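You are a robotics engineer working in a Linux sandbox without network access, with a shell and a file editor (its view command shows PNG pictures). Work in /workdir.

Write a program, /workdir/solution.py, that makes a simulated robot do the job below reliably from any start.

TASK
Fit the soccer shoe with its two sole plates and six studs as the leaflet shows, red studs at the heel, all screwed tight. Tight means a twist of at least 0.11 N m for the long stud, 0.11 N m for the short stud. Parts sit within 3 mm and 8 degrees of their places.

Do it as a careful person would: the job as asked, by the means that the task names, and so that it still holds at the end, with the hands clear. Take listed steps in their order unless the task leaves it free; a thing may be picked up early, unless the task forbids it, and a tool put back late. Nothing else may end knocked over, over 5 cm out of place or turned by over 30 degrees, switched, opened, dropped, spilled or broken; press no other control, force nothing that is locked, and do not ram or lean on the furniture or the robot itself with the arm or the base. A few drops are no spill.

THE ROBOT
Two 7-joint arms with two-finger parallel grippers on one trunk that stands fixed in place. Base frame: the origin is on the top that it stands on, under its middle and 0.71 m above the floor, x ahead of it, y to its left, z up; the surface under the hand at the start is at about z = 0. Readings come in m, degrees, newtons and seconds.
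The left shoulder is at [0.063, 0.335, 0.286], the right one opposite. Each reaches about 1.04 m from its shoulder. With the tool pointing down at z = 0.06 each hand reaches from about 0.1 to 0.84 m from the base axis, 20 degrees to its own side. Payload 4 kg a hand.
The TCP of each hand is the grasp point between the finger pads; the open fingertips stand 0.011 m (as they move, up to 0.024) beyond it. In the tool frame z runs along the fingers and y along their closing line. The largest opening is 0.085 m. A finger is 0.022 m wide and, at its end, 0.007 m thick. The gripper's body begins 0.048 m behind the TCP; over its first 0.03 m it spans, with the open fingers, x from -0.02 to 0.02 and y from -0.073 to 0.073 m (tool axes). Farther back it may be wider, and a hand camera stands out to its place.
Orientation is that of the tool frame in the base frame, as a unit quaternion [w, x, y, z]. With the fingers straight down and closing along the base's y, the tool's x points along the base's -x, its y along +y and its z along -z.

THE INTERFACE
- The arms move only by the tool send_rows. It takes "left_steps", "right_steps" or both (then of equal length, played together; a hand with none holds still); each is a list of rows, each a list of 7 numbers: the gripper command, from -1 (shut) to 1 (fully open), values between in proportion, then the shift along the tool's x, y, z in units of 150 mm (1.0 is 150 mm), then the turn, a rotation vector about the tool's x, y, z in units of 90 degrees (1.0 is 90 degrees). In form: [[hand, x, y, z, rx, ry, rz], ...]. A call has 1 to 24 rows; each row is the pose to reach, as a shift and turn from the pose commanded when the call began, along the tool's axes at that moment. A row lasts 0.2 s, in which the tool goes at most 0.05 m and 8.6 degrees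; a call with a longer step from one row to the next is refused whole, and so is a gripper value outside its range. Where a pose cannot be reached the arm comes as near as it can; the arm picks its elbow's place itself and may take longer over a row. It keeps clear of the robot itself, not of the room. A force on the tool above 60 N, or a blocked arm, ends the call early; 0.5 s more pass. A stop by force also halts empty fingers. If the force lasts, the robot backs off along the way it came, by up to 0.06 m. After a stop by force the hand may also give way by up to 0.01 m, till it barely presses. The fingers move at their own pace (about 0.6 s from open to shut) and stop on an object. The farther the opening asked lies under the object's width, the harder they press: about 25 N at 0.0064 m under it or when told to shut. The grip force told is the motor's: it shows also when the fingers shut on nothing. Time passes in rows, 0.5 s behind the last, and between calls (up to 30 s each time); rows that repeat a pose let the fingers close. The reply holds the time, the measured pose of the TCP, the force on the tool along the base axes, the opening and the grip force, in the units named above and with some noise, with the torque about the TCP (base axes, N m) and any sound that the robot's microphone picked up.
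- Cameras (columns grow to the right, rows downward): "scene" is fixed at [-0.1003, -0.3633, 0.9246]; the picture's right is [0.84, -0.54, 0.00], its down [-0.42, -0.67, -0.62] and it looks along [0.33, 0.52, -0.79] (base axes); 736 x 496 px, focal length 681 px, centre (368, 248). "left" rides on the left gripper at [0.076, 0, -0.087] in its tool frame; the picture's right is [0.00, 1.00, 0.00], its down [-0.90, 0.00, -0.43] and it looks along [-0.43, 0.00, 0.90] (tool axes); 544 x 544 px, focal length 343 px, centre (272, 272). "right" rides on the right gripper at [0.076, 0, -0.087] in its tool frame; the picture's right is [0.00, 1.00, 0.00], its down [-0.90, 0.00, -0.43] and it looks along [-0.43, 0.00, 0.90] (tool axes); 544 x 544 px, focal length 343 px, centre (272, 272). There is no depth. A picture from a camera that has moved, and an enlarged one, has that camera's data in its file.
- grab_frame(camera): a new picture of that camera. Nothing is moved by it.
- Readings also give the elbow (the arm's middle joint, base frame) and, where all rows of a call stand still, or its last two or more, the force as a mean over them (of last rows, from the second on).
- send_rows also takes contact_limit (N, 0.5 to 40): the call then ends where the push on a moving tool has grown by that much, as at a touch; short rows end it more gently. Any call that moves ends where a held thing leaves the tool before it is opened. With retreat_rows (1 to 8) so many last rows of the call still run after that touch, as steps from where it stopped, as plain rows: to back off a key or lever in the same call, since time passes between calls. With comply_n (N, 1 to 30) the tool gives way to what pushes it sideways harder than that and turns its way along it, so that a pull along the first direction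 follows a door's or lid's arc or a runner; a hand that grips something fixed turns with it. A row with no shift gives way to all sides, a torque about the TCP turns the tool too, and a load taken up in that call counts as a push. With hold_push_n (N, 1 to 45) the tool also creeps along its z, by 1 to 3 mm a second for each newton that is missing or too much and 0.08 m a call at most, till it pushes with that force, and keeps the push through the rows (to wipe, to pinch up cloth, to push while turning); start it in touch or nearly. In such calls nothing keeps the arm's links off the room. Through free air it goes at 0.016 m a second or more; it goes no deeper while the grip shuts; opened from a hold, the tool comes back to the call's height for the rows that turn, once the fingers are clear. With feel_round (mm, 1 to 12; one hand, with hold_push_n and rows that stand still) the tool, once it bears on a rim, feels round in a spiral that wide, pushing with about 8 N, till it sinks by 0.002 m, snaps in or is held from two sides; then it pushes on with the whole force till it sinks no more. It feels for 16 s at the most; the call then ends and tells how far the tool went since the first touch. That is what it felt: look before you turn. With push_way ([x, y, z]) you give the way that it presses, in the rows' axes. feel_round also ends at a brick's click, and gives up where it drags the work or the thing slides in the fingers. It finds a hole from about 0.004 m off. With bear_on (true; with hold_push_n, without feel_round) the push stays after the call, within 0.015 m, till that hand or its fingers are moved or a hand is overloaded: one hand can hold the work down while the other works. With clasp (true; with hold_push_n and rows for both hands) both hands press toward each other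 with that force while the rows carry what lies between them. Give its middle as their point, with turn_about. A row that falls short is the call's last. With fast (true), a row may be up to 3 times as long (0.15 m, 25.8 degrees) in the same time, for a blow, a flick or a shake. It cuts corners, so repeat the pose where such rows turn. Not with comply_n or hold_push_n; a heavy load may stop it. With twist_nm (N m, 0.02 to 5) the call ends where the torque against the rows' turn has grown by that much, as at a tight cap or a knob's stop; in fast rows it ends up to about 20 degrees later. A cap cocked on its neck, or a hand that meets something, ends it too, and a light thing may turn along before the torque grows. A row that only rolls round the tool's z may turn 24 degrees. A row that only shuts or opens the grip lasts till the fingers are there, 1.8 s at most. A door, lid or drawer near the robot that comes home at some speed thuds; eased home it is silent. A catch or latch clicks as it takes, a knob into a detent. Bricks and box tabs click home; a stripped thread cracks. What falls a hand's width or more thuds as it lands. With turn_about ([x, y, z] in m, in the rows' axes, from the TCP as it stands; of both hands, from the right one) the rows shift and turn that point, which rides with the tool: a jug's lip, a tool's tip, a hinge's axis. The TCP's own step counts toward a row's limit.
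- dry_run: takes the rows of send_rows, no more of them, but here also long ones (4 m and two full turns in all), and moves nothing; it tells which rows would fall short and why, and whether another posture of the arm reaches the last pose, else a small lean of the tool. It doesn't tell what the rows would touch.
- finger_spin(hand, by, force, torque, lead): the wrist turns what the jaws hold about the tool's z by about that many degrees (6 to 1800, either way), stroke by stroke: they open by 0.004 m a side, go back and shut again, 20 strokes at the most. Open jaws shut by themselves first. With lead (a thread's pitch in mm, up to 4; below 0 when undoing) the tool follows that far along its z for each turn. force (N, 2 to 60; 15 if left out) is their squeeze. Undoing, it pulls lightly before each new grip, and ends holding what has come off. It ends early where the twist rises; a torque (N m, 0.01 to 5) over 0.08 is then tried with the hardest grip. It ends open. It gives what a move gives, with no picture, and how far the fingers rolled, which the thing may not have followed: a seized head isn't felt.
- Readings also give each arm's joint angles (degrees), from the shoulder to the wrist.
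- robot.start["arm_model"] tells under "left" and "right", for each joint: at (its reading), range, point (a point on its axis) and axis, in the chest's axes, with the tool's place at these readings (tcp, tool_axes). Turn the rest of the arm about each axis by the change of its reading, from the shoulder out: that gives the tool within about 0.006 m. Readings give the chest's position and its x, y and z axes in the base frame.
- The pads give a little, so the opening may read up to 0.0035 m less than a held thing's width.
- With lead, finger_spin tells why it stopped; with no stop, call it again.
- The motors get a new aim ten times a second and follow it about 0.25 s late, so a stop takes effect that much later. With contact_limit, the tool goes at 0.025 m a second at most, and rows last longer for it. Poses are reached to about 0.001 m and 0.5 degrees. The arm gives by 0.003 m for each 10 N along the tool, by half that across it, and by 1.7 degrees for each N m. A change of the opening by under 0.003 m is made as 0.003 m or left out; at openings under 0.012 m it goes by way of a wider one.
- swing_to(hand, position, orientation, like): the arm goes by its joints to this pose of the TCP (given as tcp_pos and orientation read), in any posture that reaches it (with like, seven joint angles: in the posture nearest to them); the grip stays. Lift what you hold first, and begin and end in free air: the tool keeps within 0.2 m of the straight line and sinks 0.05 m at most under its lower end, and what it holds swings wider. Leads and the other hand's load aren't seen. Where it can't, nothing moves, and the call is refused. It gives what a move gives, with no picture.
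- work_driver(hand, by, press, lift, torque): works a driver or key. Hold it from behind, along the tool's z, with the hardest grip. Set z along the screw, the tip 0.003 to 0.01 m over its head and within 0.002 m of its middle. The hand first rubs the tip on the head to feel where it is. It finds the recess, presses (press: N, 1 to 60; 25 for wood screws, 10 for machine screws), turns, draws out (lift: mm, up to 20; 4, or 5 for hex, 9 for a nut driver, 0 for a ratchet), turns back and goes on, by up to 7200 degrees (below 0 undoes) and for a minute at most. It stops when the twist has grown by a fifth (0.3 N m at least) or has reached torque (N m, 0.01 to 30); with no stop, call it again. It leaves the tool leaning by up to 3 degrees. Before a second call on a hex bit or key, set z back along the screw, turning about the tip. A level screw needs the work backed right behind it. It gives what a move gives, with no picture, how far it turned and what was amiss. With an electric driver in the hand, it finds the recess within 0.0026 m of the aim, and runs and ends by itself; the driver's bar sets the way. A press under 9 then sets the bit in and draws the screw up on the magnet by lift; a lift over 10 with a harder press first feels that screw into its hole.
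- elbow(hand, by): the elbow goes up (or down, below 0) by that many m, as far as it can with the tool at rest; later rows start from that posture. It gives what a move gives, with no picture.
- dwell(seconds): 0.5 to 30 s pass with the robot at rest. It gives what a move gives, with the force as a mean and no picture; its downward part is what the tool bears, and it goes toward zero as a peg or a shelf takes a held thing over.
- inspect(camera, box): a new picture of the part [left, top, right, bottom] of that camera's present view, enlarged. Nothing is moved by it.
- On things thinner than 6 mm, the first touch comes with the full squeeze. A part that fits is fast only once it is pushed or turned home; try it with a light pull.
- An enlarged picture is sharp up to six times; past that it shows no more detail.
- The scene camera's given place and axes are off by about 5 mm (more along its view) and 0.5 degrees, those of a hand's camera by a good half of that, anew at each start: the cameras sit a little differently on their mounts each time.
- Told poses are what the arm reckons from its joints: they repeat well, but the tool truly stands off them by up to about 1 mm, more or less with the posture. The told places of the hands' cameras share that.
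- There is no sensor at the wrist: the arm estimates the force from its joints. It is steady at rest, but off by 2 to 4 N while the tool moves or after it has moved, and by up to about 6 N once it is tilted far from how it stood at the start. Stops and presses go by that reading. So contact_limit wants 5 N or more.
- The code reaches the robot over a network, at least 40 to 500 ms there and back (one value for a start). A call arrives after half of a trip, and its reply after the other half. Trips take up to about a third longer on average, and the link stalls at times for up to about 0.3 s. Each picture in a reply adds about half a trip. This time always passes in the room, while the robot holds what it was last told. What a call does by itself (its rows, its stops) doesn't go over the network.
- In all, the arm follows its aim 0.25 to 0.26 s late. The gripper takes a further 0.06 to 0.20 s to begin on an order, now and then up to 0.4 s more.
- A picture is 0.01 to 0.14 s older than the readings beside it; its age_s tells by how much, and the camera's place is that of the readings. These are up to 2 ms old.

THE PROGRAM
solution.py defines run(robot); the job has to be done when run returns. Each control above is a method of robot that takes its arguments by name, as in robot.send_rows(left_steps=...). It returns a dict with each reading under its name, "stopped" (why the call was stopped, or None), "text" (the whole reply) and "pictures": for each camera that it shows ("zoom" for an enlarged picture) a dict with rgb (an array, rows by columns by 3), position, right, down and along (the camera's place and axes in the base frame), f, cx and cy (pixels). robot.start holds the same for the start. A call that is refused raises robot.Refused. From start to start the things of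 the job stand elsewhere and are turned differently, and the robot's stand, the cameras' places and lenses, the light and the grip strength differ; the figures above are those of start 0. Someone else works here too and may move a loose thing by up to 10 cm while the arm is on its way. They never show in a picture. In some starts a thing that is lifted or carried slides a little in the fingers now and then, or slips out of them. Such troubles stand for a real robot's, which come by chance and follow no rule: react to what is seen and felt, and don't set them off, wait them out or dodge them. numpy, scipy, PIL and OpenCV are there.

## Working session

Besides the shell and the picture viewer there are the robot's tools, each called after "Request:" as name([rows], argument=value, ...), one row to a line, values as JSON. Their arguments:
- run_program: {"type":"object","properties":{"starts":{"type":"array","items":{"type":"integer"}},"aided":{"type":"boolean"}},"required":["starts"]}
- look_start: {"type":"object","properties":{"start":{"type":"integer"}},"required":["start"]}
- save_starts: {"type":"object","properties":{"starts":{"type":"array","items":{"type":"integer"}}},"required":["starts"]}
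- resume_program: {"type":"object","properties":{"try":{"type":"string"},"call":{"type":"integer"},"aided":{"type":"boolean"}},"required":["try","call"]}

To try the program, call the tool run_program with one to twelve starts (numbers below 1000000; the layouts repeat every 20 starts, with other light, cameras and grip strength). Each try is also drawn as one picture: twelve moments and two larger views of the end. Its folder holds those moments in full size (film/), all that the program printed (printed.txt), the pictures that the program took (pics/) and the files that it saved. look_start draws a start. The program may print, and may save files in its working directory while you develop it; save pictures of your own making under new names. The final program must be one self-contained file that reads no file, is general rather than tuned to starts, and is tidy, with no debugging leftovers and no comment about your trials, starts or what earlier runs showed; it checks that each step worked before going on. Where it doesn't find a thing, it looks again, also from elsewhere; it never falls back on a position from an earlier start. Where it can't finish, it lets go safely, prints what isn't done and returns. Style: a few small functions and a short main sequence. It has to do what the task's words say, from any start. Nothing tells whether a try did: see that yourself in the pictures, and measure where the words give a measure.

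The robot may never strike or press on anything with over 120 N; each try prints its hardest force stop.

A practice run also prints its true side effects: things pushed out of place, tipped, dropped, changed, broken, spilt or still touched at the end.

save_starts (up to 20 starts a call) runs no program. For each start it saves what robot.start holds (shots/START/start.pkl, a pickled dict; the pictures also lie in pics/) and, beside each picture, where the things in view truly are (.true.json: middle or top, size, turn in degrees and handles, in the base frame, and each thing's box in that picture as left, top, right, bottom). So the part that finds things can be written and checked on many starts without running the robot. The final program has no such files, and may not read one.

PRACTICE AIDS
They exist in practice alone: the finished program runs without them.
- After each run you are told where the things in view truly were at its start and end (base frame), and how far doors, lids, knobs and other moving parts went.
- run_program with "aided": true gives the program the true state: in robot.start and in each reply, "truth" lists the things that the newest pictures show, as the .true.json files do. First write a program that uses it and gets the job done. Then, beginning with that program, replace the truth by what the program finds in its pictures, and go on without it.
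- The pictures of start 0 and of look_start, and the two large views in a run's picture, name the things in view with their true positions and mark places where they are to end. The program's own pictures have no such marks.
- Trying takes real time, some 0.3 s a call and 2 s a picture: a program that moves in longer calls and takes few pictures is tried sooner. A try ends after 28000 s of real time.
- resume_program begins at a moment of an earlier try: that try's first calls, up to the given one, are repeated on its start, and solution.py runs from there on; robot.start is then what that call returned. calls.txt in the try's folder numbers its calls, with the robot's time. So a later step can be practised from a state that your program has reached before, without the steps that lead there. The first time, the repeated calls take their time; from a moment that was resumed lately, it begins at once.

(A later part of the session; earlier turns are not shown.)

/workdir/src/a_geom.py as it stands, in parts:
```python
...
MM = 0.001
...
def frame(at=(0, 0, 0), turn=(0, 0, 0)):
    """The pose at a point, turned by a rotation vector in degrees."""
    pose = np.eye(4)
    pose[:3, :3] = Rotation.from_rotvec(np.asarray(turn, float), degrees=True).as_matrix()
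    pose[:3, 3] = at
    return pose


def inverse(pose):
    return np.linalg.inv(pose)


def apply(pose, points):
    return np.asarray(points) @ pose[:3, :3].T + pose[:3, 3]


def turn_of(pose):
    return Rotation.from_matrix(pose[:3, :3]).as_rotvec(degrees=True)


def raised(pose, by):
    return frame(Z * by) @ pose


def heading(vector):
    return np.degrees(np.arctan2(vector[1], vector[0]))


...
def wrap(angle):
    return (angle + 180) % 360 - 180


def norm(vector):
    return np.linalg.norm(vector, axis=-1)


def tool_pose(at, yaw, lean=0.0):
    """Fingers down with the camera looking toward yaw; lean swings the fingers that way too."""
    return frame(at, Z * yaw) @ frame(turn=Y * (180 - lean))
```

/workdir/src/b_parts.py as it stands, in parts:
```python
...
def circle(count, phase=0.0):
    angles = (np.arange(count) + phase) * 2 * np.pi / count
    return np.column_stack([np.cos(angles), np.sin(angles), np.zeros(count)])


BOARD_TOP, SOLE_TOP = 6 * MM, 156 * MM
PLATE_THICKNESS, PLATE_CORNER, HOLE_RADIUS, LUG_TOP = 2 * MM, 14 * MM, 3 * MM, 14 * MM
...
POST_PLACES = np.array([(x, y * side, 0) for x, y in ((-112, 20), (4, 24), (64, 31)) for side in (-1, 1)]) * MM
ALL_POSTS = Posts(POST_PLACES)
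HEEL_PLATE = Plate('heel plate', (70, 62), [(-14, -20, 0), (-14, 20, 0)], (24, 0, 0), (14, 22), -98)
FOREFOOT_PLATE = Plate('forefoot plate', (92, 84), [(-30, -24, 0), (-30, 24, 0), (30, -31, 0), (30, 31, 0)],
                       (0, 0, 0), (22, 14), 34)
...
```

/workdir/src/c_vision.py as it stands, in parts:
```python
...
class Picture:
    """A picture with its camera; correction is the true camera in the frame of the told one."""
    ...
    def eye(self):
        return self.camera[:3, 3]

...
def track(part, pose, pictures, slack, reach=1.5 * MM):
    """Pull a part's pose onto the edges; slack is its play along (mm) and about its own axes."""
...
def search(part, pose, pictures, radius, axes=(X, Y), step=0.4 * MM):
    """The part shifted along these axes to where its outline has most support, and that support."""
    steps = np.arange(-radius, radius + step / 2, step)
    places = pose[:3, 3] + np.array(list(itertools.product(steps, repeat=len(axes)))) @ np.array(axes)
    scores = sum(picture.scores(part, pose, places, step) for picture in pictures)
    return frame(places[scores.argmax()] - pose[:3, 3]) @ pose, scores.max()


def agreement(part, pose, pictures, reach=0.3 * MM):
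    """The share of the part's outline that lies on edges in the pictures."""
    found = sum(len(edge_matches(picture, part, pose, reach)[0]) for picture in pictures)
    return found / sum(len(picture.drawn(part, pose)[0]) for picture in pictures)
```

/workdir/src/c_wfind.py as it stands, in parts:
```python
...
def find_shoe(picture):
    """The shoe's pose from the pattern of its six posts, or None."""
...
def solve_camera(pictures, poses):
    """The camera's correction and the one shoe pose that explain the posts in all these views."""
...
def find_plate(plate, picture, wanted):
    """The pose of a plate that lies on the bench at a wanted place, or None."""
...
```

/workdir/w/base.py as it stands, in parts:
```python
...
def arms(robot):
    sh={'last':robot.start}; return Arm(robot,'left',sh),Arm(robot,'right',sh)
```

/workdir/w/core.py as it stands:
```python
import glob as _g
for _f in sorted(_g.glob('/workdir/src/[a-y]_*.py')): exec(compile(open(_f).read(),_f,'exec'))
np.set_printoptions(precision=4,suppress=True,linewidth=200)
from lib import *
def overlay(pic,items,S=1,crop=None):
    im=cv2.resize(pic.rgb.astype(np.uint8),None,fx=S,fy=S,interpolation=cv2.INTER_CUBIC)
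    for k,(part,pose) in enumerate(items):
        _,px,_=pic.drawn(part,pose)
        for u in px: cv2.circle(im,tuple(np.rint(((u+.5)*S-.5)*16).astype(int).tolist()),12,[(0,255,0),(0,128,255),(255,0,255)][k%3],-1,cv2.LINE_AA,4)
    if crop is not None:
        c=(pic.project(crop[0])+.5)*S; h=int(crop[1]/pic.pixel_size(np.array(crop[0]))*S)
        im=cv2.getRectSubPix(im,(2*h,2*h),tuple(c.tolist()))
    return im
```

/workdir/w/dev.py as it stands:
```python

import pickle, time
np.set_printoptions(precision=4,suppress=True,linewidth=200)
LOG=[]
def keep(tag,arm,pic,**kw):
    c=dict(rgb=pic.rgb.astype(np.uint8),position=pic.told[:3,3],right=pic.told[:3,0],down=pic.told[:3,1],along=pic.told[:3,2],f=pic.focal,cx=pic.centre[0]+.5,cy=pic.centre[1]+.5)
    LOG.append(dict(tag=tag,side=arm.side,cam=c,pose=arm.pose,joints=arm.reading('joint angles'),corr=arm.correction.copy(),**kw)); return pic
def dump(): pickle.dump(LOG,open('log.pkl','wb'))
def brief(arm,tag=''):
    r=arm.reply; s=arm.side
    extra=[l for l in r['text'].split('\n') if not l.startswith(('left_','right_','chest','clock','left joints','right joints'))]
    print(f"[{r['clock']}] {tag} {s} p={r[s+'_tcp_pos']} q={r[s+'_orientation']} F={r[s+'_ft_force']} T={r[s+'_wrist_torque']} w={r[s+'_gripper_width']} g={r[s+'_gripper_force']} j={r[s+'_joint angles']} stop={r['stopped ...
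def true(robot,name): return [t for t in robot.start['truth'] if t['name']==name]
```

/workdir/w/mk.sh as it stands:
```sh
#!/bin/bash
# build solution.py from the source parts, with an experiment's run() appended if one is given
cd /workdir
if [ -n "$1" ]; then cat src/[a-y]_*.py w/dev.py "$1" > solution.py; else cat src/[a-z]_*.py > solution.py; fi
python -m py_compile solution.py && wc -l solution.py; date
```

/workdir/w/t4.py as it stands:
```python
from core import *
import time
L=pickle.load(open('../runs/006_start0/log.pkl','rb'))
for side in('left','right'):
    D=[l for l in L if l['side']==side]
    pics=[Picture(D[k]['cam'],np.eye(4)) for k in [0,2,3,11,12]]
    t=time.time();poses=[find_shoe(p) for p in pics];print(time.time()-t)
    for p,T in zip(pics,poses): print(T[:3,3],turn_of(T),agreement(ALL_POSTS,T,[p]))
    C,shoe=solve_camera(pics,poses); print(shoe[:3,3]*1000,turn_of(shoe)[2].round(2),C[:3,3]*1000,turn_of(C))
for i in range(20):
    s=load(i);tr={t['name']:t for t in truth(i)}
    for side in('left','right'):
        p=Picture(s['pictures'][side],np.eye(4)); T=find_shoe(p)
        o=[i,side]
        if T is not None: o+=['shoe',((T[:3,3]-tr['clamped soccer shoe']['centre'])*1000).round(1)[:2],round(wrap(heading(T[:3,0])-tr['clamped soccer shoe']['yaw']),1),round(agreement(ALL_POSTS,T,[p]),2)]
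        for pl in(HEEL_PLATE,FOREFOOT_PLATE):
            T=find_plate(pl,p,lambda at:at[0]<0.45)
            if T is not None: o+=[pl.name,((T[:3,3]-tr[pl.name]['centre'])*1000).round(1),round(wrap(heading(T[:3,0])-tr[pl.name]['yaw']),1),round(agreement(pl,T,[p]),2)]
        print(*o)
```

```bash
cd /workdir/w; sed -i 's/    for p,T in zip(pics,poses): print/    sheet([p.rgb.astype(np.uint8) for p in pics],cols=5,size=300); pics=[p for p,T in zip(pics,poses) if T is not None]; poses=[T for T in poses if T is not None]\n    for p,T in zip(pics,poses): print/' t4.py; time python t4.py | tail -42
```

```text
[0.3451 0.1044 0.1607] [  0.2188   0.1638 -89.9735] 0.8690476190476191
[342.0451 100.1272 156.1726] -89.92 [-2.9612  3.327   5.1505] [-0.1374 -0.0387 -0.0569]
0 left shoe [-3.9  0.6] 0.1 0.9 heel plate [-3.2  0.2 -2.4] 0.7 0.93
0 right forefoot plate [-5.7  3.4 -1.9] 0.7 1.0
1 left heel plate [ 1.9 -0.7 -6. ] -0.1 0.95
1 right forefoot plate [-0.2  2.2 -6.3] -0.4 1.0
2 left shoe [4.1 0.4] -0.2 0.86 heel plate [  6.3   1.3 -10.5] -0.3 1.0
2 right forefoot plate [  1.5  -0.1 -10.5] -0.3 0.95
3 left shoe [-2.2 -0.1] -0.0 0.92 heel plate [-0.9  0.  -3.9] 0.0 0.96
3 right
4 left heel plate [-2.8  0.3 -3.2] -0.7 0.91
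4 right forefoot plate [-3.  -2.1 -5.1] 0.1 0.86
5 left shoe [-4.9 -1.3] 0.2 0.88 heel plate [-5.9 -1.2 -9.1] -0.2 1.0
5 right shoe [-7. -1.] -0.0 0.88 forefoot plate [-8.  -1.1 -4.3] 0.0 0.85
6 left heel plate [ -0.1  -0.8 -10.3] 0.7 1.0
6 right
7 left shoe [-6.9 -1.4] 0.3 0.89 heel plate [-5.7 -0.9  0.1] -0.1 0.89
7 right forefoot plate [ 1.9  1.3 -4.2] -0.0 0.93
8 left shoe [1.3 0.9] -0.2 0.89 heel plate [ 3.7  1.3 -6.8] -0.0 0.91
8 right forefoot plate [ 0.9  2.5 -1.5] 0.5 0.97
9 left shoe [-1.1 -0.2] 0.1 0.74 heel plate [-0.6  0.  -4.6] -0.1 1.0
9 right forefoot plate [  4.3   1.2 -10.7] 0.0 0.95
10 left shoe [-0.1 -0.7] -0.2 0.89 heel plate [ 1.4  0.  -7.4] -0.4 0.83
10 right shoe [0.5 5.2] -0.5 0.9 forefoot plate [ 2.1  5.3 -6.2] -0.4 0.82
11 left heel plate [ 1.1 -0.3 -7.7] -0.3 1.0
11 right forefoot plate [ 0.3  0.9 -4.8] -0.3 1.0
12 left heel plate [ 3.  -0.9 -3.4] 0.1 0.89
12 right forefoot plate [-1.6  1.1 -1.7] 0.4 1.0
13 left heel plate [ 0.2 -1.4 -9.3] 0.1 0.88
13 right forefoot plate [-0.1 -0.7 -4.9] -0.1 1.0
14 left shoe [ 2.3 -1. ] -0.2 0.91
14 right forefoot plate [ -0.8   2.6 -10.8] 0.3 0.91
15 left shoe [-4.9 -4.6] 0.0 0.94 heel plate [-4.9 -3.6 -7.4] -0.2 1.0
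15 right forefoot plate [ 0.1 -0.8 -2.4] -0.2 0.99
16 left shoe [-0.7 -2. ] -0.0 0.91 heel plate [-0.6 -1.8 -6.3] 0.4 1.0
16 right
17 left shoe [-0.2  0.6] 0.1 0.88 heel plate [  0.6   0.9 -10.4] 0.0 0.84
17 right forefoot plate [ 3.7 -0.2 -4.6] 0.0 0.94
18 left shoe [-2.8  1.1] -0.4 0.91 heel plate [-1.   1.4 -3.4] -0.3 0.98
18 right
19 left shoe [-3.1 -0.5] -0.6 0.74 heel plate [-1.1 -0.9 -5.8] -0.1 1.0
19 right shoe [-0.   1.4] -0.0 0.88 forefoot plate [ 0.6  1.2 -8.9] -0.7 0.92
real	0m13.652s
user	0m13.337s
sys	0m0.868s
```

View /workdir/w/a.png

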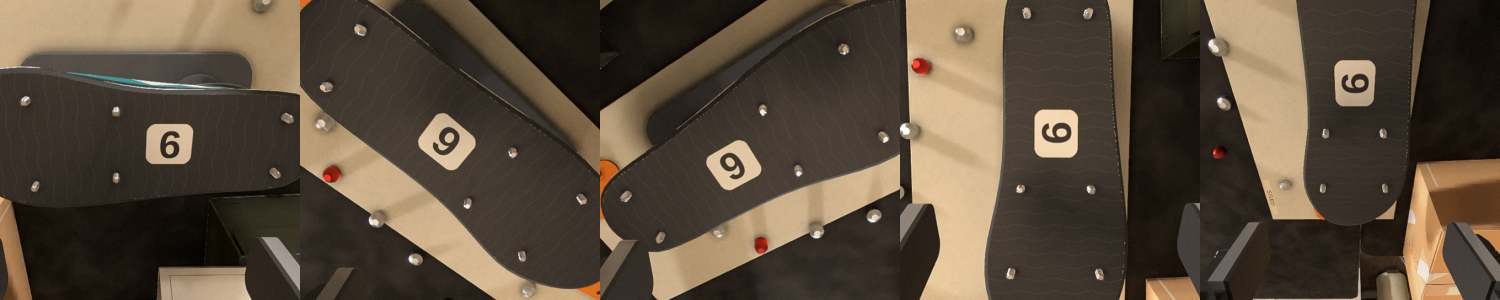

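```bash
cd /workdir/src; cat > d_arm.py <<'E'

# ---------------------------------------------------------------- the arms

CLEAR_HEIGHT = 0.24
FULL_OPENING = 0.085
WRIST_BACK = 0.31


class Setback(Exception):
    """A step didn't work out."""


def fingertips(opening):
    """How far the fingertips stand beyond the TCP at this opening."""
    return np.sqrt(57.15 ** 2 - (opening / MM / 2 - 5.1) ** 2) * MM - 32.9 * MM


def yaw_of(tool):
    return heading(tool[:3, 1]) - 90


def lean_of(tool):
    return np.degrees(np.arctan2(-tool[2, 0], -tool[2, 2]))


class Arm:
    def __init__(self, robot, side):
        self.robot, self.side = robot, side
        self.reply = robot.start
        self.grip = 1.0
        self.parked = False
        self.shoulder = np.add(robot.start['arm_model'][side]['point'][1], robot.start['chest position'])
        self.correction = np.eye(4)
        first = Picture(robot.start['pictures'][side], self.correction)
        self.mount, self.focal, self.width = inverse(self.pose) @ first.told, first.focal, first.rgb.shape[1]

    def reading(self, name):
        return np.array(self.reply[f'{self.side}_{name}'])

    @property
    def pose(self):
        pose = frame(self.reading('tcp_pos'))
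        pose[:3, :3] = Rotation.from_quat(np.roll(self.reading('orientation'), -1)).as_matrix()
        return pose

    @property
    def opening(self):
        return float(self.reading('gripper_width'))

    def aim_opening(self, opening):
        """The opening that the next moves ask for."""
        self.grip = float(np.clip(2 * opening / FULL_OPENING - 1, -1, 1))

    def rows(self, poses):
        steps = [inverse(self.pose) @ pose for pose in poses]
        return {f'{self.side}_steps': [[float(v) for v in (self.grip, *step[:3, 3] / 0.15, *turn_of(step) / 90)]
                                       for step in steps]}

    def send(self, poses, **options):
        self.reply = self.robot.send_rows(**self.rows(poses), **options)
        return self.reply['stopped']

    def move(self, *goals, step=0.045, **options):
        """Go straight from goal to goal. Returns why the robot stopped early, if it did."""
        poses, last = [], self.pose
        for goal in goals:
            shift, turn = (inverse(last) @ goal)[:3, 3], turn_of(inverse(last) @ goal)
            count = int(max(norm(shift) / step, norm(turn) / (16 if options.get('fast') else 8.2))) + 1
            poses += [frame(apply(last, shift * k / count) - last[:3, 3]) @ last @ frame(turn=turn * k / count)
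                      for k in range(1, count + 1)]
            last = goal
        for first in range(0, len(poses), 24):
            if self.send(poses[first:first + 24], **options):
                break
        return self.reply['stopped']

    def set_opening(self, opening):
        self.aim_opening(opening)
        self.send([self.pose])

    def rest(self, seconds=0.5):
        self.reply = self.robot.dwell(seconds=seconds)

    def wrist_turn(self, pose):
        """About how far the last joint is turned from its middle at this pose."""
        wrist = apply(pose, -Z * WRIST_BACK)
        return wrap(yaw_of(pose) - heading(wrist - self.shoulder) + 180)

    def yaw_at(self, point, wrist_turn=0.0):
        return heading(point - self.shoulder) + 180 + wrist_turn

    def reaches(self, pose):
        stretch = norm(apply(pose, -Z * WRIST_BACK) - self.shoulder)
        return 0.255 < stretch < 0.72 and abs(self.wrist_turn(pose)) < 160

    def route(self, goal, start=None):
        """Up, across and down to the goal, turning the way that keeps the wrist off its stops."""
        start = self.pose if start is None else start
        up, over = (raised(pose, max(CLEAR_HEIGHT - pose[2, 3], 0)) for pose in (start, goal))
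        swing = wrap(heading(goal[:3, 3] - self.shoulder) - heading(start[:3, 3] - self.shoulder))
        about = self.wrist_turn(goal) - self.wrist_turn(start) + swing
        turn = about + wrap(yaw_of(goal) - yaw_of(start) - about)
        count = int(abs(turn) / 80) + 1
        across = [tool_pose(up[:3, 3] + (over - up)[:3, 3] * k / count, yaw_of(start) + turn * k / count,
                            lean_of(start) + (lean_of(goal) - lean_of(start)) * k / count) for k in range(1, count)]
        return [up] * 2 * (up[2, 3] > start[2, 3]) + across + [over] * 2 * (over[2, 3] > goal[2, 3]) + [goal]

    def can_visit(self, goals):
        """Whether the robot itself finds the way from goal to goal within reach."""
        poses = [self.pose]
        for goal in goals:
            poses += [pose for pose, _ in itertools.groupby(self.route(goal, poses[-1]), np.ndarray.tobytes)]
            poses = [np.frombuffer(pose).reshape(4, 4) if isinstance(pose, bytes) else pose for pose in poses]
        try:
            return 'fall short' not in self.robot.dry_run(**self.rows(poses[1:25]))['text']
        except self.robot.Refused:
            return False

    def travel(self, goal):
        self.parked = False
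        stopped = self.move(*self.route(goal), step=0.06, fast=True)
        if stopped or norm((self.pose - goal)[:3, 3]) > 8 * MM or norm(turn_of(inverse(goal) @ self.pose)) > 4:
            raise Setback(f'the {self.side} hand did not get to {goal[:3, 3].round(3)}: {stopped}')

    def park(self):
        """Out to the arm's own side, where it leaves the bench and the view free."""
        if not self.parked:
            at = np.array([*self.shoulder[:2] + [0.26, 0.2 * np.sign(self.shoulder[1])], 0.33])
            self.travel(tool_pose(at, self.yaw_at(at, np.clip(self.wrist_turn(self.pose), -100, 100))))
            self.parked = True

    def viewpoint(self, target, yaw, lean, distance):
        """The pose that has the target this far off in the free upper part of the picture."""
        pose = tool_pose((0, 0, 0), yaw, lean)
        return frame(target - apply(pose @ self.mount, np.array([0, -0.2, 0.98]) * distance)) @ pose

    def look(self, points=None, margin=0.0):
        """A picture from this hand, enlarged round the points if there are any."""
        if points is None:
            return Picture(self.robot.grab_frame(camera=self.side)['pictures'][self.side], self.correction)
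        seen = apply(inverse(self.pose @ self.mount @ self.correction), np.atleast_2d(points))
        pixels = seen[:, :2] / seen[:, 2:] * self.focal + self.width / 2
        size = np.ptp(pixels, axis=0).max() + 2 * margin * self.focal / seen[:, 2].min()
        size = int(np.clip(size, self.width / 6 + 1, self.width))
        left, top = (int(v) for v in np.clip((pixels.min(0) + pixels.max(0) - size) / 2, 0, self.width - size))
        reply = self.robot.inspect(camera=self.side, box=[left, top, left + size, top + size])
        return Picture(reply['pictures']['zoom'], self.correction)

    def pose_in(self, picture):
        """Where the tool stood when this picture was taken."""
        return picture.told @ inverse(self.mount)

E
cat > e_room.py <<'E'

# ---------------------------------------------------------------- room for the hand

def hand_points(opening):
    """Points that fill the hand's outline at this opening, in the tool's frame."""
    half, tip = opening / MM / 2, fingertips(opening) / MM
    boxes = [(-11, 11, half, half + 7.5, tip - 38, tip), (-8, 8, half, half + 14.5, tip - 42, tip - 5),
             (-14, 14, half, half + 31, tip - 60, tip - 42), (-20, 20, 20, 60, -55, tip - 60),
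             (-20, 20, 20, 70, -90, -55), (62, 99, 0, 14, -116, -83), (-54, -40, 0, 20, -121, -81),
             (50, 73, 0, 46, -178, -143)]
    points = []
    for box in boxes:
        sides = [np.linspace(low, high, int((high - low) / 11) + 2) for low, high in zip(box[::2], box[1::2])]
        grid = np.array(list(itertools.product(*sides)))
        points += [grid, grid * [1, -1, 1]]
    points += [circle(16) * (38 if back < 200 else 48) - Z * back for back in range(92, 340, 22)]
    return np.vstack(points) * MM


def strip(pose, start, end, radius, top):
    """An obstacle: all within radius of a line in a pose's own level, up to a height."""
    return [*apply(pose, [*start, 0])[:2], *apply(pose, [*end, 0])[:2], radius, top]


def pillar(at, radius, top):
    return [*at[:2], *at[:2], radius, top]


def shoe_strips(shoe):
    top = SOLE_TOP + 0.022
    return [strip(shoe, (-0.106, 0), (0, 0), 0.041, top), strip(shoe, (0.03, 0), (0.075, 0), 0.054, top),
            strip(shoe, (0.1, 0), (0.108, 0), 0.038, top),
            *(strip(shoe, (-0.113, side), (0.085, side), 0.026, 0.018) for side in (-0.031, 0.031))]


def clearance(points, obstacles):
    """For each point, how far it is from the nearest obstacle."""
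    obstacles = np.array(obstacles)
    start, line = obstacles[:, 0] + 1j * obstacles[:, 1], (obstacles[:, 2:4] - obstacles[:, :2]) @ [1, 1j]
    offset = (points[..., :2] @ [1, 1j])[..., None] - start
    share = np.clip((offset * line.conj()).real / (np.abs(line) ** 2 + 1e-12), 0, 1)
    return np.maximum(np.abs(offset - share * line) - obstacles[:, 4], points[..., 2:] - obstacles[:, 5]).min(-1)

E
cat > f_job.py <<'E'

# ---------------------------------------------------------------- the bench

class Bench:
    """The two arms and what is known of the things before them."""

    def __init__(self, robot):
        self.arms = [Arm(robot, side) for side in ('left', 'right')]
        self.arm = self.arms[0]
        self.shoe = None
        self.loose = []

    def use(self, arm):
        """Make this the working arm; the other one gets out of its way."""
        for other in self.arms:
            if other is not arm:
                other.park()
        self.arm = arm
        return arm

    def obstacles(self, near):
        """All that a hand working at this point has to keep off; the thing at the point is left out."""
        back = max(self.shoe[0, 3] + 0.11, near[0] + 0.06)
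        found = [*shoe_strips(self.shoe), pillar((0, 0), 0.048, 0.05), [-0.1, 0, 0.025, 0, 0.035, 0.11],
                 pillar((-0.03, 0), 0.035, 1), *(pillar(arm.shoulder, 0.065, 0.4) for arm in self.arms),
                 [back + 1, -2, back + 1, 2, 1, 0.17], [back + 1.04, -2, back + 1.04, 2, 1, 0.4]]
        for part, at in self.loose:
            if norm(at[:2] - near[:2]) > (0.035 if isinstance(part, Plate) else 0.012):
                found.append(pillar(at, 0.055, 0.021) if isinstance(part, Plate) else pillar(at, 0.011, 0.026))
        return found

    def room(self, tool, opening, near):
        """The least gap between the hand at this pose and its surroundings."""
        return clearance(apply(tool, hand_points(opening)), self.obstacles(near)).min()

    def choose(self, plans):
        """The first plan that its arm can carry out; a plan is (merit, arm, poses to visit)."""
        plans = sorted((plan for plan in plans if all(map(plan[1].reaches, plan[2]))), key=lambda plan: -plan[0])
        for arm in dict.fromkeys(plan[1] for plan in plans):
            self.use(arm)
            for _, _, poses in [plan for plan in plans if plan[1] is arm][:15]:
                if arm.can_visit(poses):
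                    return arm, poses
        return None, None

    def ease(self, arm, *poses):
        """A plan's merit apart from room: no change of arms, and the wrist well within its range."""
        return 3 * (arm is self.arm) - sum((abs(arm.wrist_turn(pose)) / 120) ** 4 for pose in poses)


def locate_shoe(bench):
    """Find the shoe roughly, from one lookout after another."""
    arm = bench.use(bench.arms[0])
    for x, y, yaw in ((0.33, 0.05, 0), (0.3, -0.1, 0), (0.33, 0.2, 30), (0.25, 0.05, 90), (0.38, 0, 0)):
        arm.travel(tool_pose((x, y, 0.4), yaw))
        bench.shoe = find_shoe(arm.look())
        if bench.shoe is not None:
            return
    raise Setback('the shoe was not found')


def calibrate(bench, arm):
    """Learn how this hand's camera really sits, and the shoe's pose, from views of the posts."""
    bench.use(arm)
    middle, posts = apply(bench.shoe, -X * 0.024), apply(bench.shoe, POST_PLACES)
    side = 1 if arm.wrist_turn(arm.pose) > 0 else -1
    pictures, poses, mounts = [], [], []
    for turn, lean in ((100, 12), (35, -25), (-35, 0), (-100, -15), (-60, 8), (0, -12), (70, -5)):
        view = arm.viewpoint(middle, arm.yaw_at(middle, side * turn), lean, 0.26)
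        if len(pictures) < 4 and arm.reaches(view):
            arm.travel(view)
            arm.rest()
            picture = arm.look(posts, 0.025)
            mounts.append(inverse(arm.pose) @ picture.told)
            pose = find_shoe(picture)
            if pose is not None:
                pictures.append(picture)
                poses.append(pose)
    if len(pictures) < 3:
        raise Setback(f'the {arm.side} camera did not see the posts well')
    arm.mount = arm.mount @ frame(np.mean([(inverse(arm.mount) @ mount)[:3, 3] for mount in mounts], 0),
                                  np.mean([turn_of(inverse(arm.mount) @ mount) for mount in mounts], 0))
    arm.correction, bench.shoe = solve_camera(pictures, poses)
    log('cal', arm.side, arm.correction[:3, 3] / MM, turn_of(arm.correction), bench.shoe[:3, 3], heading(bench.shoe[:3, 0]), arm.mount[:3, 3] / MM, np.std([m[:3, 3] for m in mounts], 0) / MM)


def in_open(bench, picture, point):
    """Whether a point of the bench is within the work area and not hidden behind the shoe."""
    sight = point + np.outer(np.linspace(0, (SOLE_TOP - point[2]) / (picture.eye[2] - point[2]), 8), picture.eye - point)
    return point[0] < bench.shoe[0, 3] + 0.12 and clearance(sight, shoe_strips(bench.shoe)).min() > 0


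# ---------------------------------------------------------------- picking up

def pick(arm, part, pose, grasp, width):
    """Take the part that was seen at pose with the tool at grasp; returns its pose in the hand."""
    arm.aim_opening(width + 14 * MM)
    arm.travel(raised(grasp, 35 * MM))
    extent = 0.05 if isinstance(part, Plate) else 0.025
    picture = keep('pre', arm, arm.look(pose[:3, 3], extent), T=pose)
    seen = track(part, search(part, pose, [picture], 3 * MM)[0], [picture], (1, 1, 0.2, 0.5, 0.5, 1))
    log('pick', (seen - pose)[:3, 3] / MM, turn_of(inverse(pose) @ seen), agreement(part, seen, [picture]))
    if agreement(part, seen, [picture]) < 0.45:
        raise Setback('the part is no longer where it was')
    grasp = frame((seen - pose)[:3, 3] * [1, 1, 0]) @ grasp
    arm.move(raised(grasp, 22 * MM))
    arm.move(grasp, contact_limit=7)
    brief(arm, 'down')
    if arm.pose[2, 3] > grasp[2, 3] + 2 * MM:
        raise Setback('the fingers met something on the way down')
    arm.move(grasp)
    arm.set_opening(0)
    brief(arm, 'shut')
    if abs(arm.opening + 1.5 * MM - width) > 3 * MM:
        raise Setback('the fingers did not shut on the part')
    held = inverse(arm.pose) @ seen
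    return frame(-Y * apply(held, getattr(part, 'lug', np.zeros(3)))[1]) @ held


# ---------------------------------------------------------------- the plates

def locate_plate(bench, plate):
    """The plate's pose on the bench, looked for beside each end of the shoe and then all round."""
    x, y = bench.shoe[:2, 3]
    side = np.sign(apply(bench.shoe, plate.seat[:3, 3])[1] - y)
    for spot in ((x, y + 0.22 * side), (x, y - 0.22 * side), (x - 0.15, y + 0.1), (x - 0.15, y - 0.1)):
        spot = np.array([*spot, BOARD_TOP])
        arm = bench.use(min(bench.arms, key=lambda arm: norm(spot - arm.shoulder) - 0.25 * (arm is bench.arm)))
        arm.travel(arm.viewpoint(spot, arm.yaw_at(spot, np.clip(arm.wrist_turn(tool_pose(spot, 0)), -130, 130)), -12, 0.36))
        picture = keep('platewide', arm, arm.look())
        pose = find_plate(plate, picture, lambda at: in_open(bench, picture, at))
        if pose is not None:
            close = keep('plate', arm, arm.look(pose[:3, 3], 0.065))
            return track(plate, pose, [close], (2, 2, 0.1, 0.1, 0.1, 2))
    raise Setback(f'the {plate.name} was not found')


def plate_plans(bench, plate, pose):
    """Ways to take the plate by its lug and to bring it to its seat."""
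    seat = bench.shoe @ plate.seat
    for quarter, lean in itertools.product(range(4), (0, -12, 12)):
        width = plate.lug_size[1 - quarter % 2]
        lowest = 11 * MM * abs(np.sin(np.radians(lean)))
        hold = tool_pose(plate.lug + Z * (PLATE_THICKNESS + 2 * MM + lowest), 90 * quarter, lean)
        hold = hold @ frame(-Z * fingertips(width))
        room = bench.room(pose @ hold, width + 14 * MM, pose[:3, 3])
        for arm in bench.arms if room > 0 else ():
            poses = [pose @ hold, seat @ hold]
            yield min(room, 0.012) / MM + bench.ease(arm, *poses) - abs(lean) / 3 - width / 0.01, arm, poses


def fit_plate(bench, plate):
    pose = locate_plate(bench, plate)
    log('plate', pose[:3, 3], heading(pose[:3, 0]))
    arm, poses = bench.choose(plate_plans(bench, plate, pose))
    if arm is None:
        raise Setback(f'no hand reaches the {plate.name}')
    width = plate.lug_size @ np.abs((inverse(pose) @ poses[0])[:2, 1])
    held = pick(arm, plate, pose, poses[0], width)
    seat = bench.shoe @ plate.seat
    for height in (0.055, 0.018, 0.014):
        goal = raised(seat, height) @ inverse(held)
        if height > 0.05:
            arm.travel(frame(-goal[:3, 0] * [0.06, 0.06, 0]) @ goal)
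        else:
            arm.move(goal, goal)
        picture = keep('held', arm, arm.look(apply(arm.pose @ held, plate.rim), 0.04 if height > 0.05 else 0.008))
        tool = arm.pose_in(picture)
        seen = search(plate, tool @ held, [picture], 4 * MM, (tool[:3, 0], tool[:3, 2]))[0]
        seen = track(plate, seen, [picture], (2, 2, 2, 3, 3, 3), 2 * MM)
        log('held', (inverse(held) @ inverse(tool) @ seen)[:3, 3] / MM, turn_of(inverse(held) @ inverse(tool) @ seen), agreement(plate, seen, [picture]))
        held = inverse(tool) @ seen
        if height > 0.05:
            shoe = track(ALL_POSTS, bench.shoe, [picture], (1, 1, 0.3, 0.01, 0.01, 0.2), 2 * MM)
            log('shoe', (shoe - bench.shoe)[:3, 3] / MM, agreement(ALL_POSTS, shoe, [picture]))
    goal = seat @ inverse(held)
    arm.move(raised(goal, 0.012), raised(goal, 0.012)); brief(arm, 'over')
    arm.move(raised(goal, -0.003), contact_limit=7, step=0.002); brief(arm, 'in')
    log('rest', (arm.pose - goal)[:3, 3] / MM)
    arm.set_opening(width + 14 * MM)
    arm.move(raised(arm.pose, 0.06))
    picture = keep('after', arm, arm.look(seat[:3, 3], 0.06))
    seen = track(plate, seat, [picture], (2, 2, 2, 3, 3, 3), 2 * MM)
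    log('seated', (inverse(seat) @ seen)[:3, 3] / MM, turn_of(inverse(seat) @ seen), agreement(plate, seen, [picture]))

E
cd ..; cat >> w/dev.py <<'E'
def log(*a): print(*[round(float(x),3) if isinstance(x,(float,np.floating)) else x for x in a])
E
cat > w/e2.py <<'E'
def run(robot):
    bench=Bench(robot)
    try:
        locate_shoe(bench)
        for arm in bench.arms: calibrate(bench,arm)
        fit_plate(bench,HEEL_PLATE)
        fit_plate(bench,FOREFOOT_PLATE)
        pickle.dump((bench.shoe,[(a.correction,a.mount) for a in bench.arms]),open('state.pkl','wb'))
        print(repr((bench.shoe.tolist(),[(a.correction.tolist(),a.mount.tolist()) for a in bench.arms])))
    finally: dump()
E
w/mk.sh w/e2.py
```

```text
782 solution.py
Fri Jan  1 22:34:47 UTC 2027
```

Request:
run_program(starts=[0,9], aided=true)

```text
start 0: the program crashed; ended at 0 s after 0 calls; force stops 0; side effects: none; picture: runs/007_start0/film.png
truly, at the start (base frame, m): heel plate middle [0.353, 0.33, 0.013], turned -14.0 degrees; clamped soccer shoe middle [0.342, 0.1, 0.086], turned -90.0 degrees; forefoot plate middle [0.305, -0.126, 0.013], turned -81.0 degrees; long stud middle [0.194, 0.204, 0.016], turned -115.0 degrees; long stud middle [0.125, -0.017, 0.01], turned 16.0 degrees; short stud middle [0.241, 0.239, 0.013], turned 10.0 degrees; short stud middle [0.179, 0.133, 0.013], turned -53.0 degrees; short stud middle [0.161, 0.063, 0.007], turned 4.0 degrees; short stud middle [0.221, -0.083, 0.013], turned -177.0 degrees; front short carton flap middle [0.525, -0.171, 0.145], turned to -0.0 degrees (shut 0.0, open 160.0); stud leaflet middle [0.561, 0.347, 0.264], turned -89.0 degrees; left long carton flap middle [0.678, -0.097, 0.15], turned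 to 0.0 degrees (shut 0.0, open 160.0); cream work board middle [0.302, 0.1, 0.003], turned -90.0 degrees; packing tape middle [0.681, -0.163, 0.147], its own corners [[0.457, -0.138, 0.106], [0.461, -0.21, 0.106], [0.905, -0.189, 0.106], [0.901, -0.117, 0.106]], 90% lying open; Tempo Run packing slip middle [0.693, -0.163, 0.126], its own corners [[0.556, -0.274, 0.126], [0.835, -0.267, 0.127], [0.83, -0.051, 0.127], [0.551, -0.059, 0.126]], 100% lying open; right long carton flap middle [0.684, -0.23, 0.15], turned to 0.0 degrees (shut 0.0, open 160.0)
truly, at the end (base frame, m): heel plate middle [0.353, 0.33, 0.013], turned -14.0 degrees; clamped soccer shoe middle [0.342, 0.1, 0.086], turned -90.0 degrees; forefoot plate middle [0.305, -0.126, 0.013], turned -81.0 degrees; long stud middle [0.194, 0.204, 0.016], turned -115.0 degrees; long stud middle [0.125, -0.017, 0.01], turned 16.0 degrees; short stud middle [0.241, 0.239, 0.013], turned 10.0 degrees; short stud middle [0.179, 0.133, 0.013], turned -53.0 degrees; short stud middle [0.161, 0.063, 0.007], turned 4.0 degrees; short stud middle [0.221, -0.083, 0.013], turned -177.0 degrees; front short carton flap middle [0.525, -0.171, 0.145], turned to -0.0 degrees (shut 0.0, open 160.0); stud leaflet middle [0.561, 0.347, 0.264], turned -89.0 degrees; left long carton flap middle [0.678, -0.097, 0.15], turned to 0.0 degrees (shut 0.0, open 160.0); cream work board middle [0.302, 0.1, 0.003], turned -90.0 degrees; packing tape middle [0.681, -0.163, 0.147], its own corners [[0.457, -0.138, 0.106], [0.461, -0.21, 0.106], [0.905, -0.189, 0.106], [0.901, -0.117, 0.106]], 90% lying open; Tempo Run packing slip middle [0.693, -0.163, 0.126], its own corners [[0.556, -0.274, 0.126], [0.835, -0.267, 0.127], [0.83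, -0.051, 0.127], [0.551, -0.059, 0.126]], 100% lying open; right long carton flap middle [0.684, -0.23, 0.15], turned to 0.0 degrees (shut 0.0, open 160.0)
truly, parts that move: front short carton flap turns from 0 (shut) to 160 (open) degrees: -0 at the start, -0 to -0 on the way, -0 at the end; left long carton flap turns from 0 (shut) to 160 (open) degrees: 0 at the start, 0 to 0 on the way, 0 at the end; right long carton flap turns from 0 (shut) to 160 (open) degrees: 0 at the start, 0 to 0 on the way, 0 at the end
Traceback (most recent call last):
  File "solution.py", line 776, in run
    locate_shoe(bench)
    ~~~~~~~~~~~^^^^^^^
  File "solution.py", line 626, in locate_shoe
    arm = bench.use(bench.arms[0])
  File "solution.py", line 590, in use
    other.park()
    ~~~~~~~~~~^^
  File "solution.py", line 507, in park
    self.travel(tool_pose(at, self.yaw_at(at, np.clip(self.wrist_turn(self.pose), -100, 100))))
    ~~~~~~~~~~~^^^^^^^^^^^^^^^^^^^^^^^^^^^^^^^^^^^^^^^^^^^^^^^^^^^^^^^^^^^^^^^^^^^^^^^^^^^^^^^^
  File "solution.py", line 499, in travel
    stopped = self.move(*self.route(goal), step=0.06, fast=True)
                         ~~~~~~~~~~^^^^^^
  File "solution.py", line 484, in route
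    return [up] * 2 * (up[2, 3] > start[2, 3]) + across + [over] * 2 * (over[2, 3] > goal[2, 3]) + [goal]
           ~~~~~~~~~^~~~~~~~~~~~~~~~~~~~~~~~~~
TypeError: can't multiply sequence by non-int of type 'numpy.bool'

start 9: the program crashed; ended at 0 s after 0 calls; force stops 0; side effects: none; picture: runs/007_start9/film.png
truly, at the start (base frame, m): heel plate middle [0.393, 0.255, 0.013], turned 90.0 degrees; clamped soccer shoe middle [0.342, 0.05, 0.086], turned -90.0 degrees; forefoot plate middle [0.337, -0.162, 0.013], turned -90.0 degrees; long stud middle [0.212, 0.128, 0.016], turned 34.0 degrees; long stud middle [0.207, -0.031, 0.016], turned 151.0 degrees; short stud middle [0.207, 0.224, 0.013], turned 64.0 degrees; short stud middle [0.18, 0.083, 0.013], turned 110.0 degrees; short stud middle [0.178, 0.039, 0.013], turned 62.0 degrees; short stud middle [0.152, -0.1, 0.007], turned 176.0 degrees; stud leaflet middle [0.558, 0.301, 0.264], turned -90.0 degrees; front short carton flap middle [0.525, -0.221, 0.145], turned to -0.0 degrees (shut 0.0, open 160.0); shoe box lid middle [0.624, 0.291, 0.125], turned to -0.0 degrees (shut 0.0, open 165.0); left long carton flap middle [0.678, -0.147, 0.15], turned to 0.0 degrees (shut 0.0, open 160.0); shoe box middle [0.624, 0.305, 0.064], turned -87.0 degrees; cream work board middle [0.302, 0.05, 0.003], turned -90.0 degrees; packing tape middle [0.681, -0.213, 0.147], its own corners [[0.457, -0.188, 0.106], [0.461, -0.26, 0.106], [0.905, -0.239, 0.106], [0.901, -0.167, 0.106]], 90% lying open
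truly, at the end (base frame, m): heel plate middle [0.393, 0.255, 0.013], turned 90.0 degrees; clamped soccer shoe middle [0.342, 0.05, 0.086], turned -90.0 degrees; forefoot plate middle [0.337, -0.162, 0.013], turned -90.0 degrees; long stud middle [0.212, 0.128, 0.016], turned 34.0 degrees; long stud middle [0.207, -0.031, 0.016], turned 151.0 degrees; short stud middle [0.207, 0.224, 0.013], turned 64.0 degrees; short stud middle [0.18, 0.083, 0.013], turned 110.0 degrees; short stud middle [0.178, 0.039, 0.013], turned 62.0 degrees; short stud middle [0.152, -0.1, 0.007], turned 176.0 degrees; stud leaflet middle [0.558, 0.301, 0.264], turned -90.0 degrees; front short carton flap middle [0.525, -0.221, 0.145], turned to -0.0 degrees (shut 0.0, open 160.0); shoe box lid middle [0.624, 0.291, 0.125], turned to -0.0 degrees (shut 0.0, open 165.0); left long carton flap middle [0.678, -0.147, 0.15], turned to 0.0 degrees (shut 0.0, open 160.0); shoe box middle [0.624, 0.305, 0.064], turned -87.0 degrees; cream work board middle [0.302, 0.05, 0.003], turned -90.0 degrees; packing tape middle [0.681, -0.213, 0.147], its own corners [[0.457, -0.188, 0.106], [0.461, -0.26, 0.106], [0.905, -0.239, 0.106], [0.901, -0.167, 0.106]], 90% lying open
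truly, parts that move: front short carton flap turns from 0 (shut) to 160 (open) degrees: -0 at the start, -0 to -0 on the way, -0 at the end; shoe box lid turns from 0 (shut) to 165 (open) degrees: -0 at the start, -0 to -0 on the way, -0 at the end; left long carton flap turns from 0 (shut) to 160 (open) degrees: 0 at the start, 0 to 0 on the way, 0 at the end
Traceback (most recent call last):
  File "solution.py", line 776, in run
    locate_shoe(bench)
    ~~~~~~~~~~~^^^^^^^
  File "solution.py", line 626, in locate_shoe
    arm = bench.use(bench.arms[0])
  File "solution.py", line 590, in use
    other.park()
    ~~~~~~~~~~^^
  File "solution.py", line 507, in park
    self.travel(tool_pose(at, self.yaw_at(at, np.clip(self.wrist_turn(self.pose), -100, 100))))
    ~~~~~~~~~~~^^^^^^^^^^^^^^^^^^^^^^^^^^^^^^^^^^^^^^^^^^^^^^^^^^^^^^^^^^^^^^^^^^^^^^^^^^^^^^^^
  File "solution.py", line 499, in travel
    stopped = self.move(*self.route(goal), step=0.06, fast=True)
                         ~~~~~~~~~~^^^^^^
  File "solution.py", line 484, in route
    return [up] * 2 * (up[2, 3] > start[2, 3]) + across + [over] * 2 * (over[2, 3] > goal[2, 3]) + [goal]
           ~~~~~~~~~^~~~~~~~~~~~~~~~~~~~~~~~~~
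TypeError: can't multiply sequence by non-int of type 'numpy.bool'
```

```bash
cd /workdir; cut -c1-260 runs/007_start0/printed.txt;  cut -c1-260 runs/008_start9/printed.txt; ls -l --time-style=full-iso runs/00[78]*/calls.txt
```

```text
Traceback (most recent call last):
  File "solution.py", line 776, in run
    locate_shoe(bench)
    ~~~~~~~~~~~^^^^^^^
  File "solution.py", line 626, in locate_shoe
    arm = bench.use(bench.arms[0])
  File "solution.py", line 590, in use
    other.park()
    ~~~~~~~~~~^^
  File "solution.py", line 507, in park
    self.travel(tool_pose(at, self.yaw_at(at, np.clip(self.wrist_turn(self.pose), -100, 100))))
    ~~~~~~~~~~~^^^^^^^^^^^^^^^^^^^^^^^^^^^^^^^^^^^^^^^^^^^^^^^^^^^^^^^^^^^^^^^^^^^^^^^^^^^^^^^^
  File "solution.py", line 499, in travel
    stopped = self.move(*self.route(goal), step=0.06, fast=True)
                         ~~~~~~~~~~^^^^^^
  File "solution.py", line 484, in route
    return [up] * 2 * (up[2, 3] > start[2, 3]) + across + [over] * 2 * (over[2, 3] > goal[2, 3]) + [goal]
           ~~~~~~~~~^~~~~~~~~~~~~~~~~~~~~~~~~~
TypeError: can't multiply sequence by non-int of type 'numpy.bool'cut: runs/008_start9/printed.txt: No such file or directory
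ls: cannot access 'runs/00[78]*/calls.txt': No such file or directory
```

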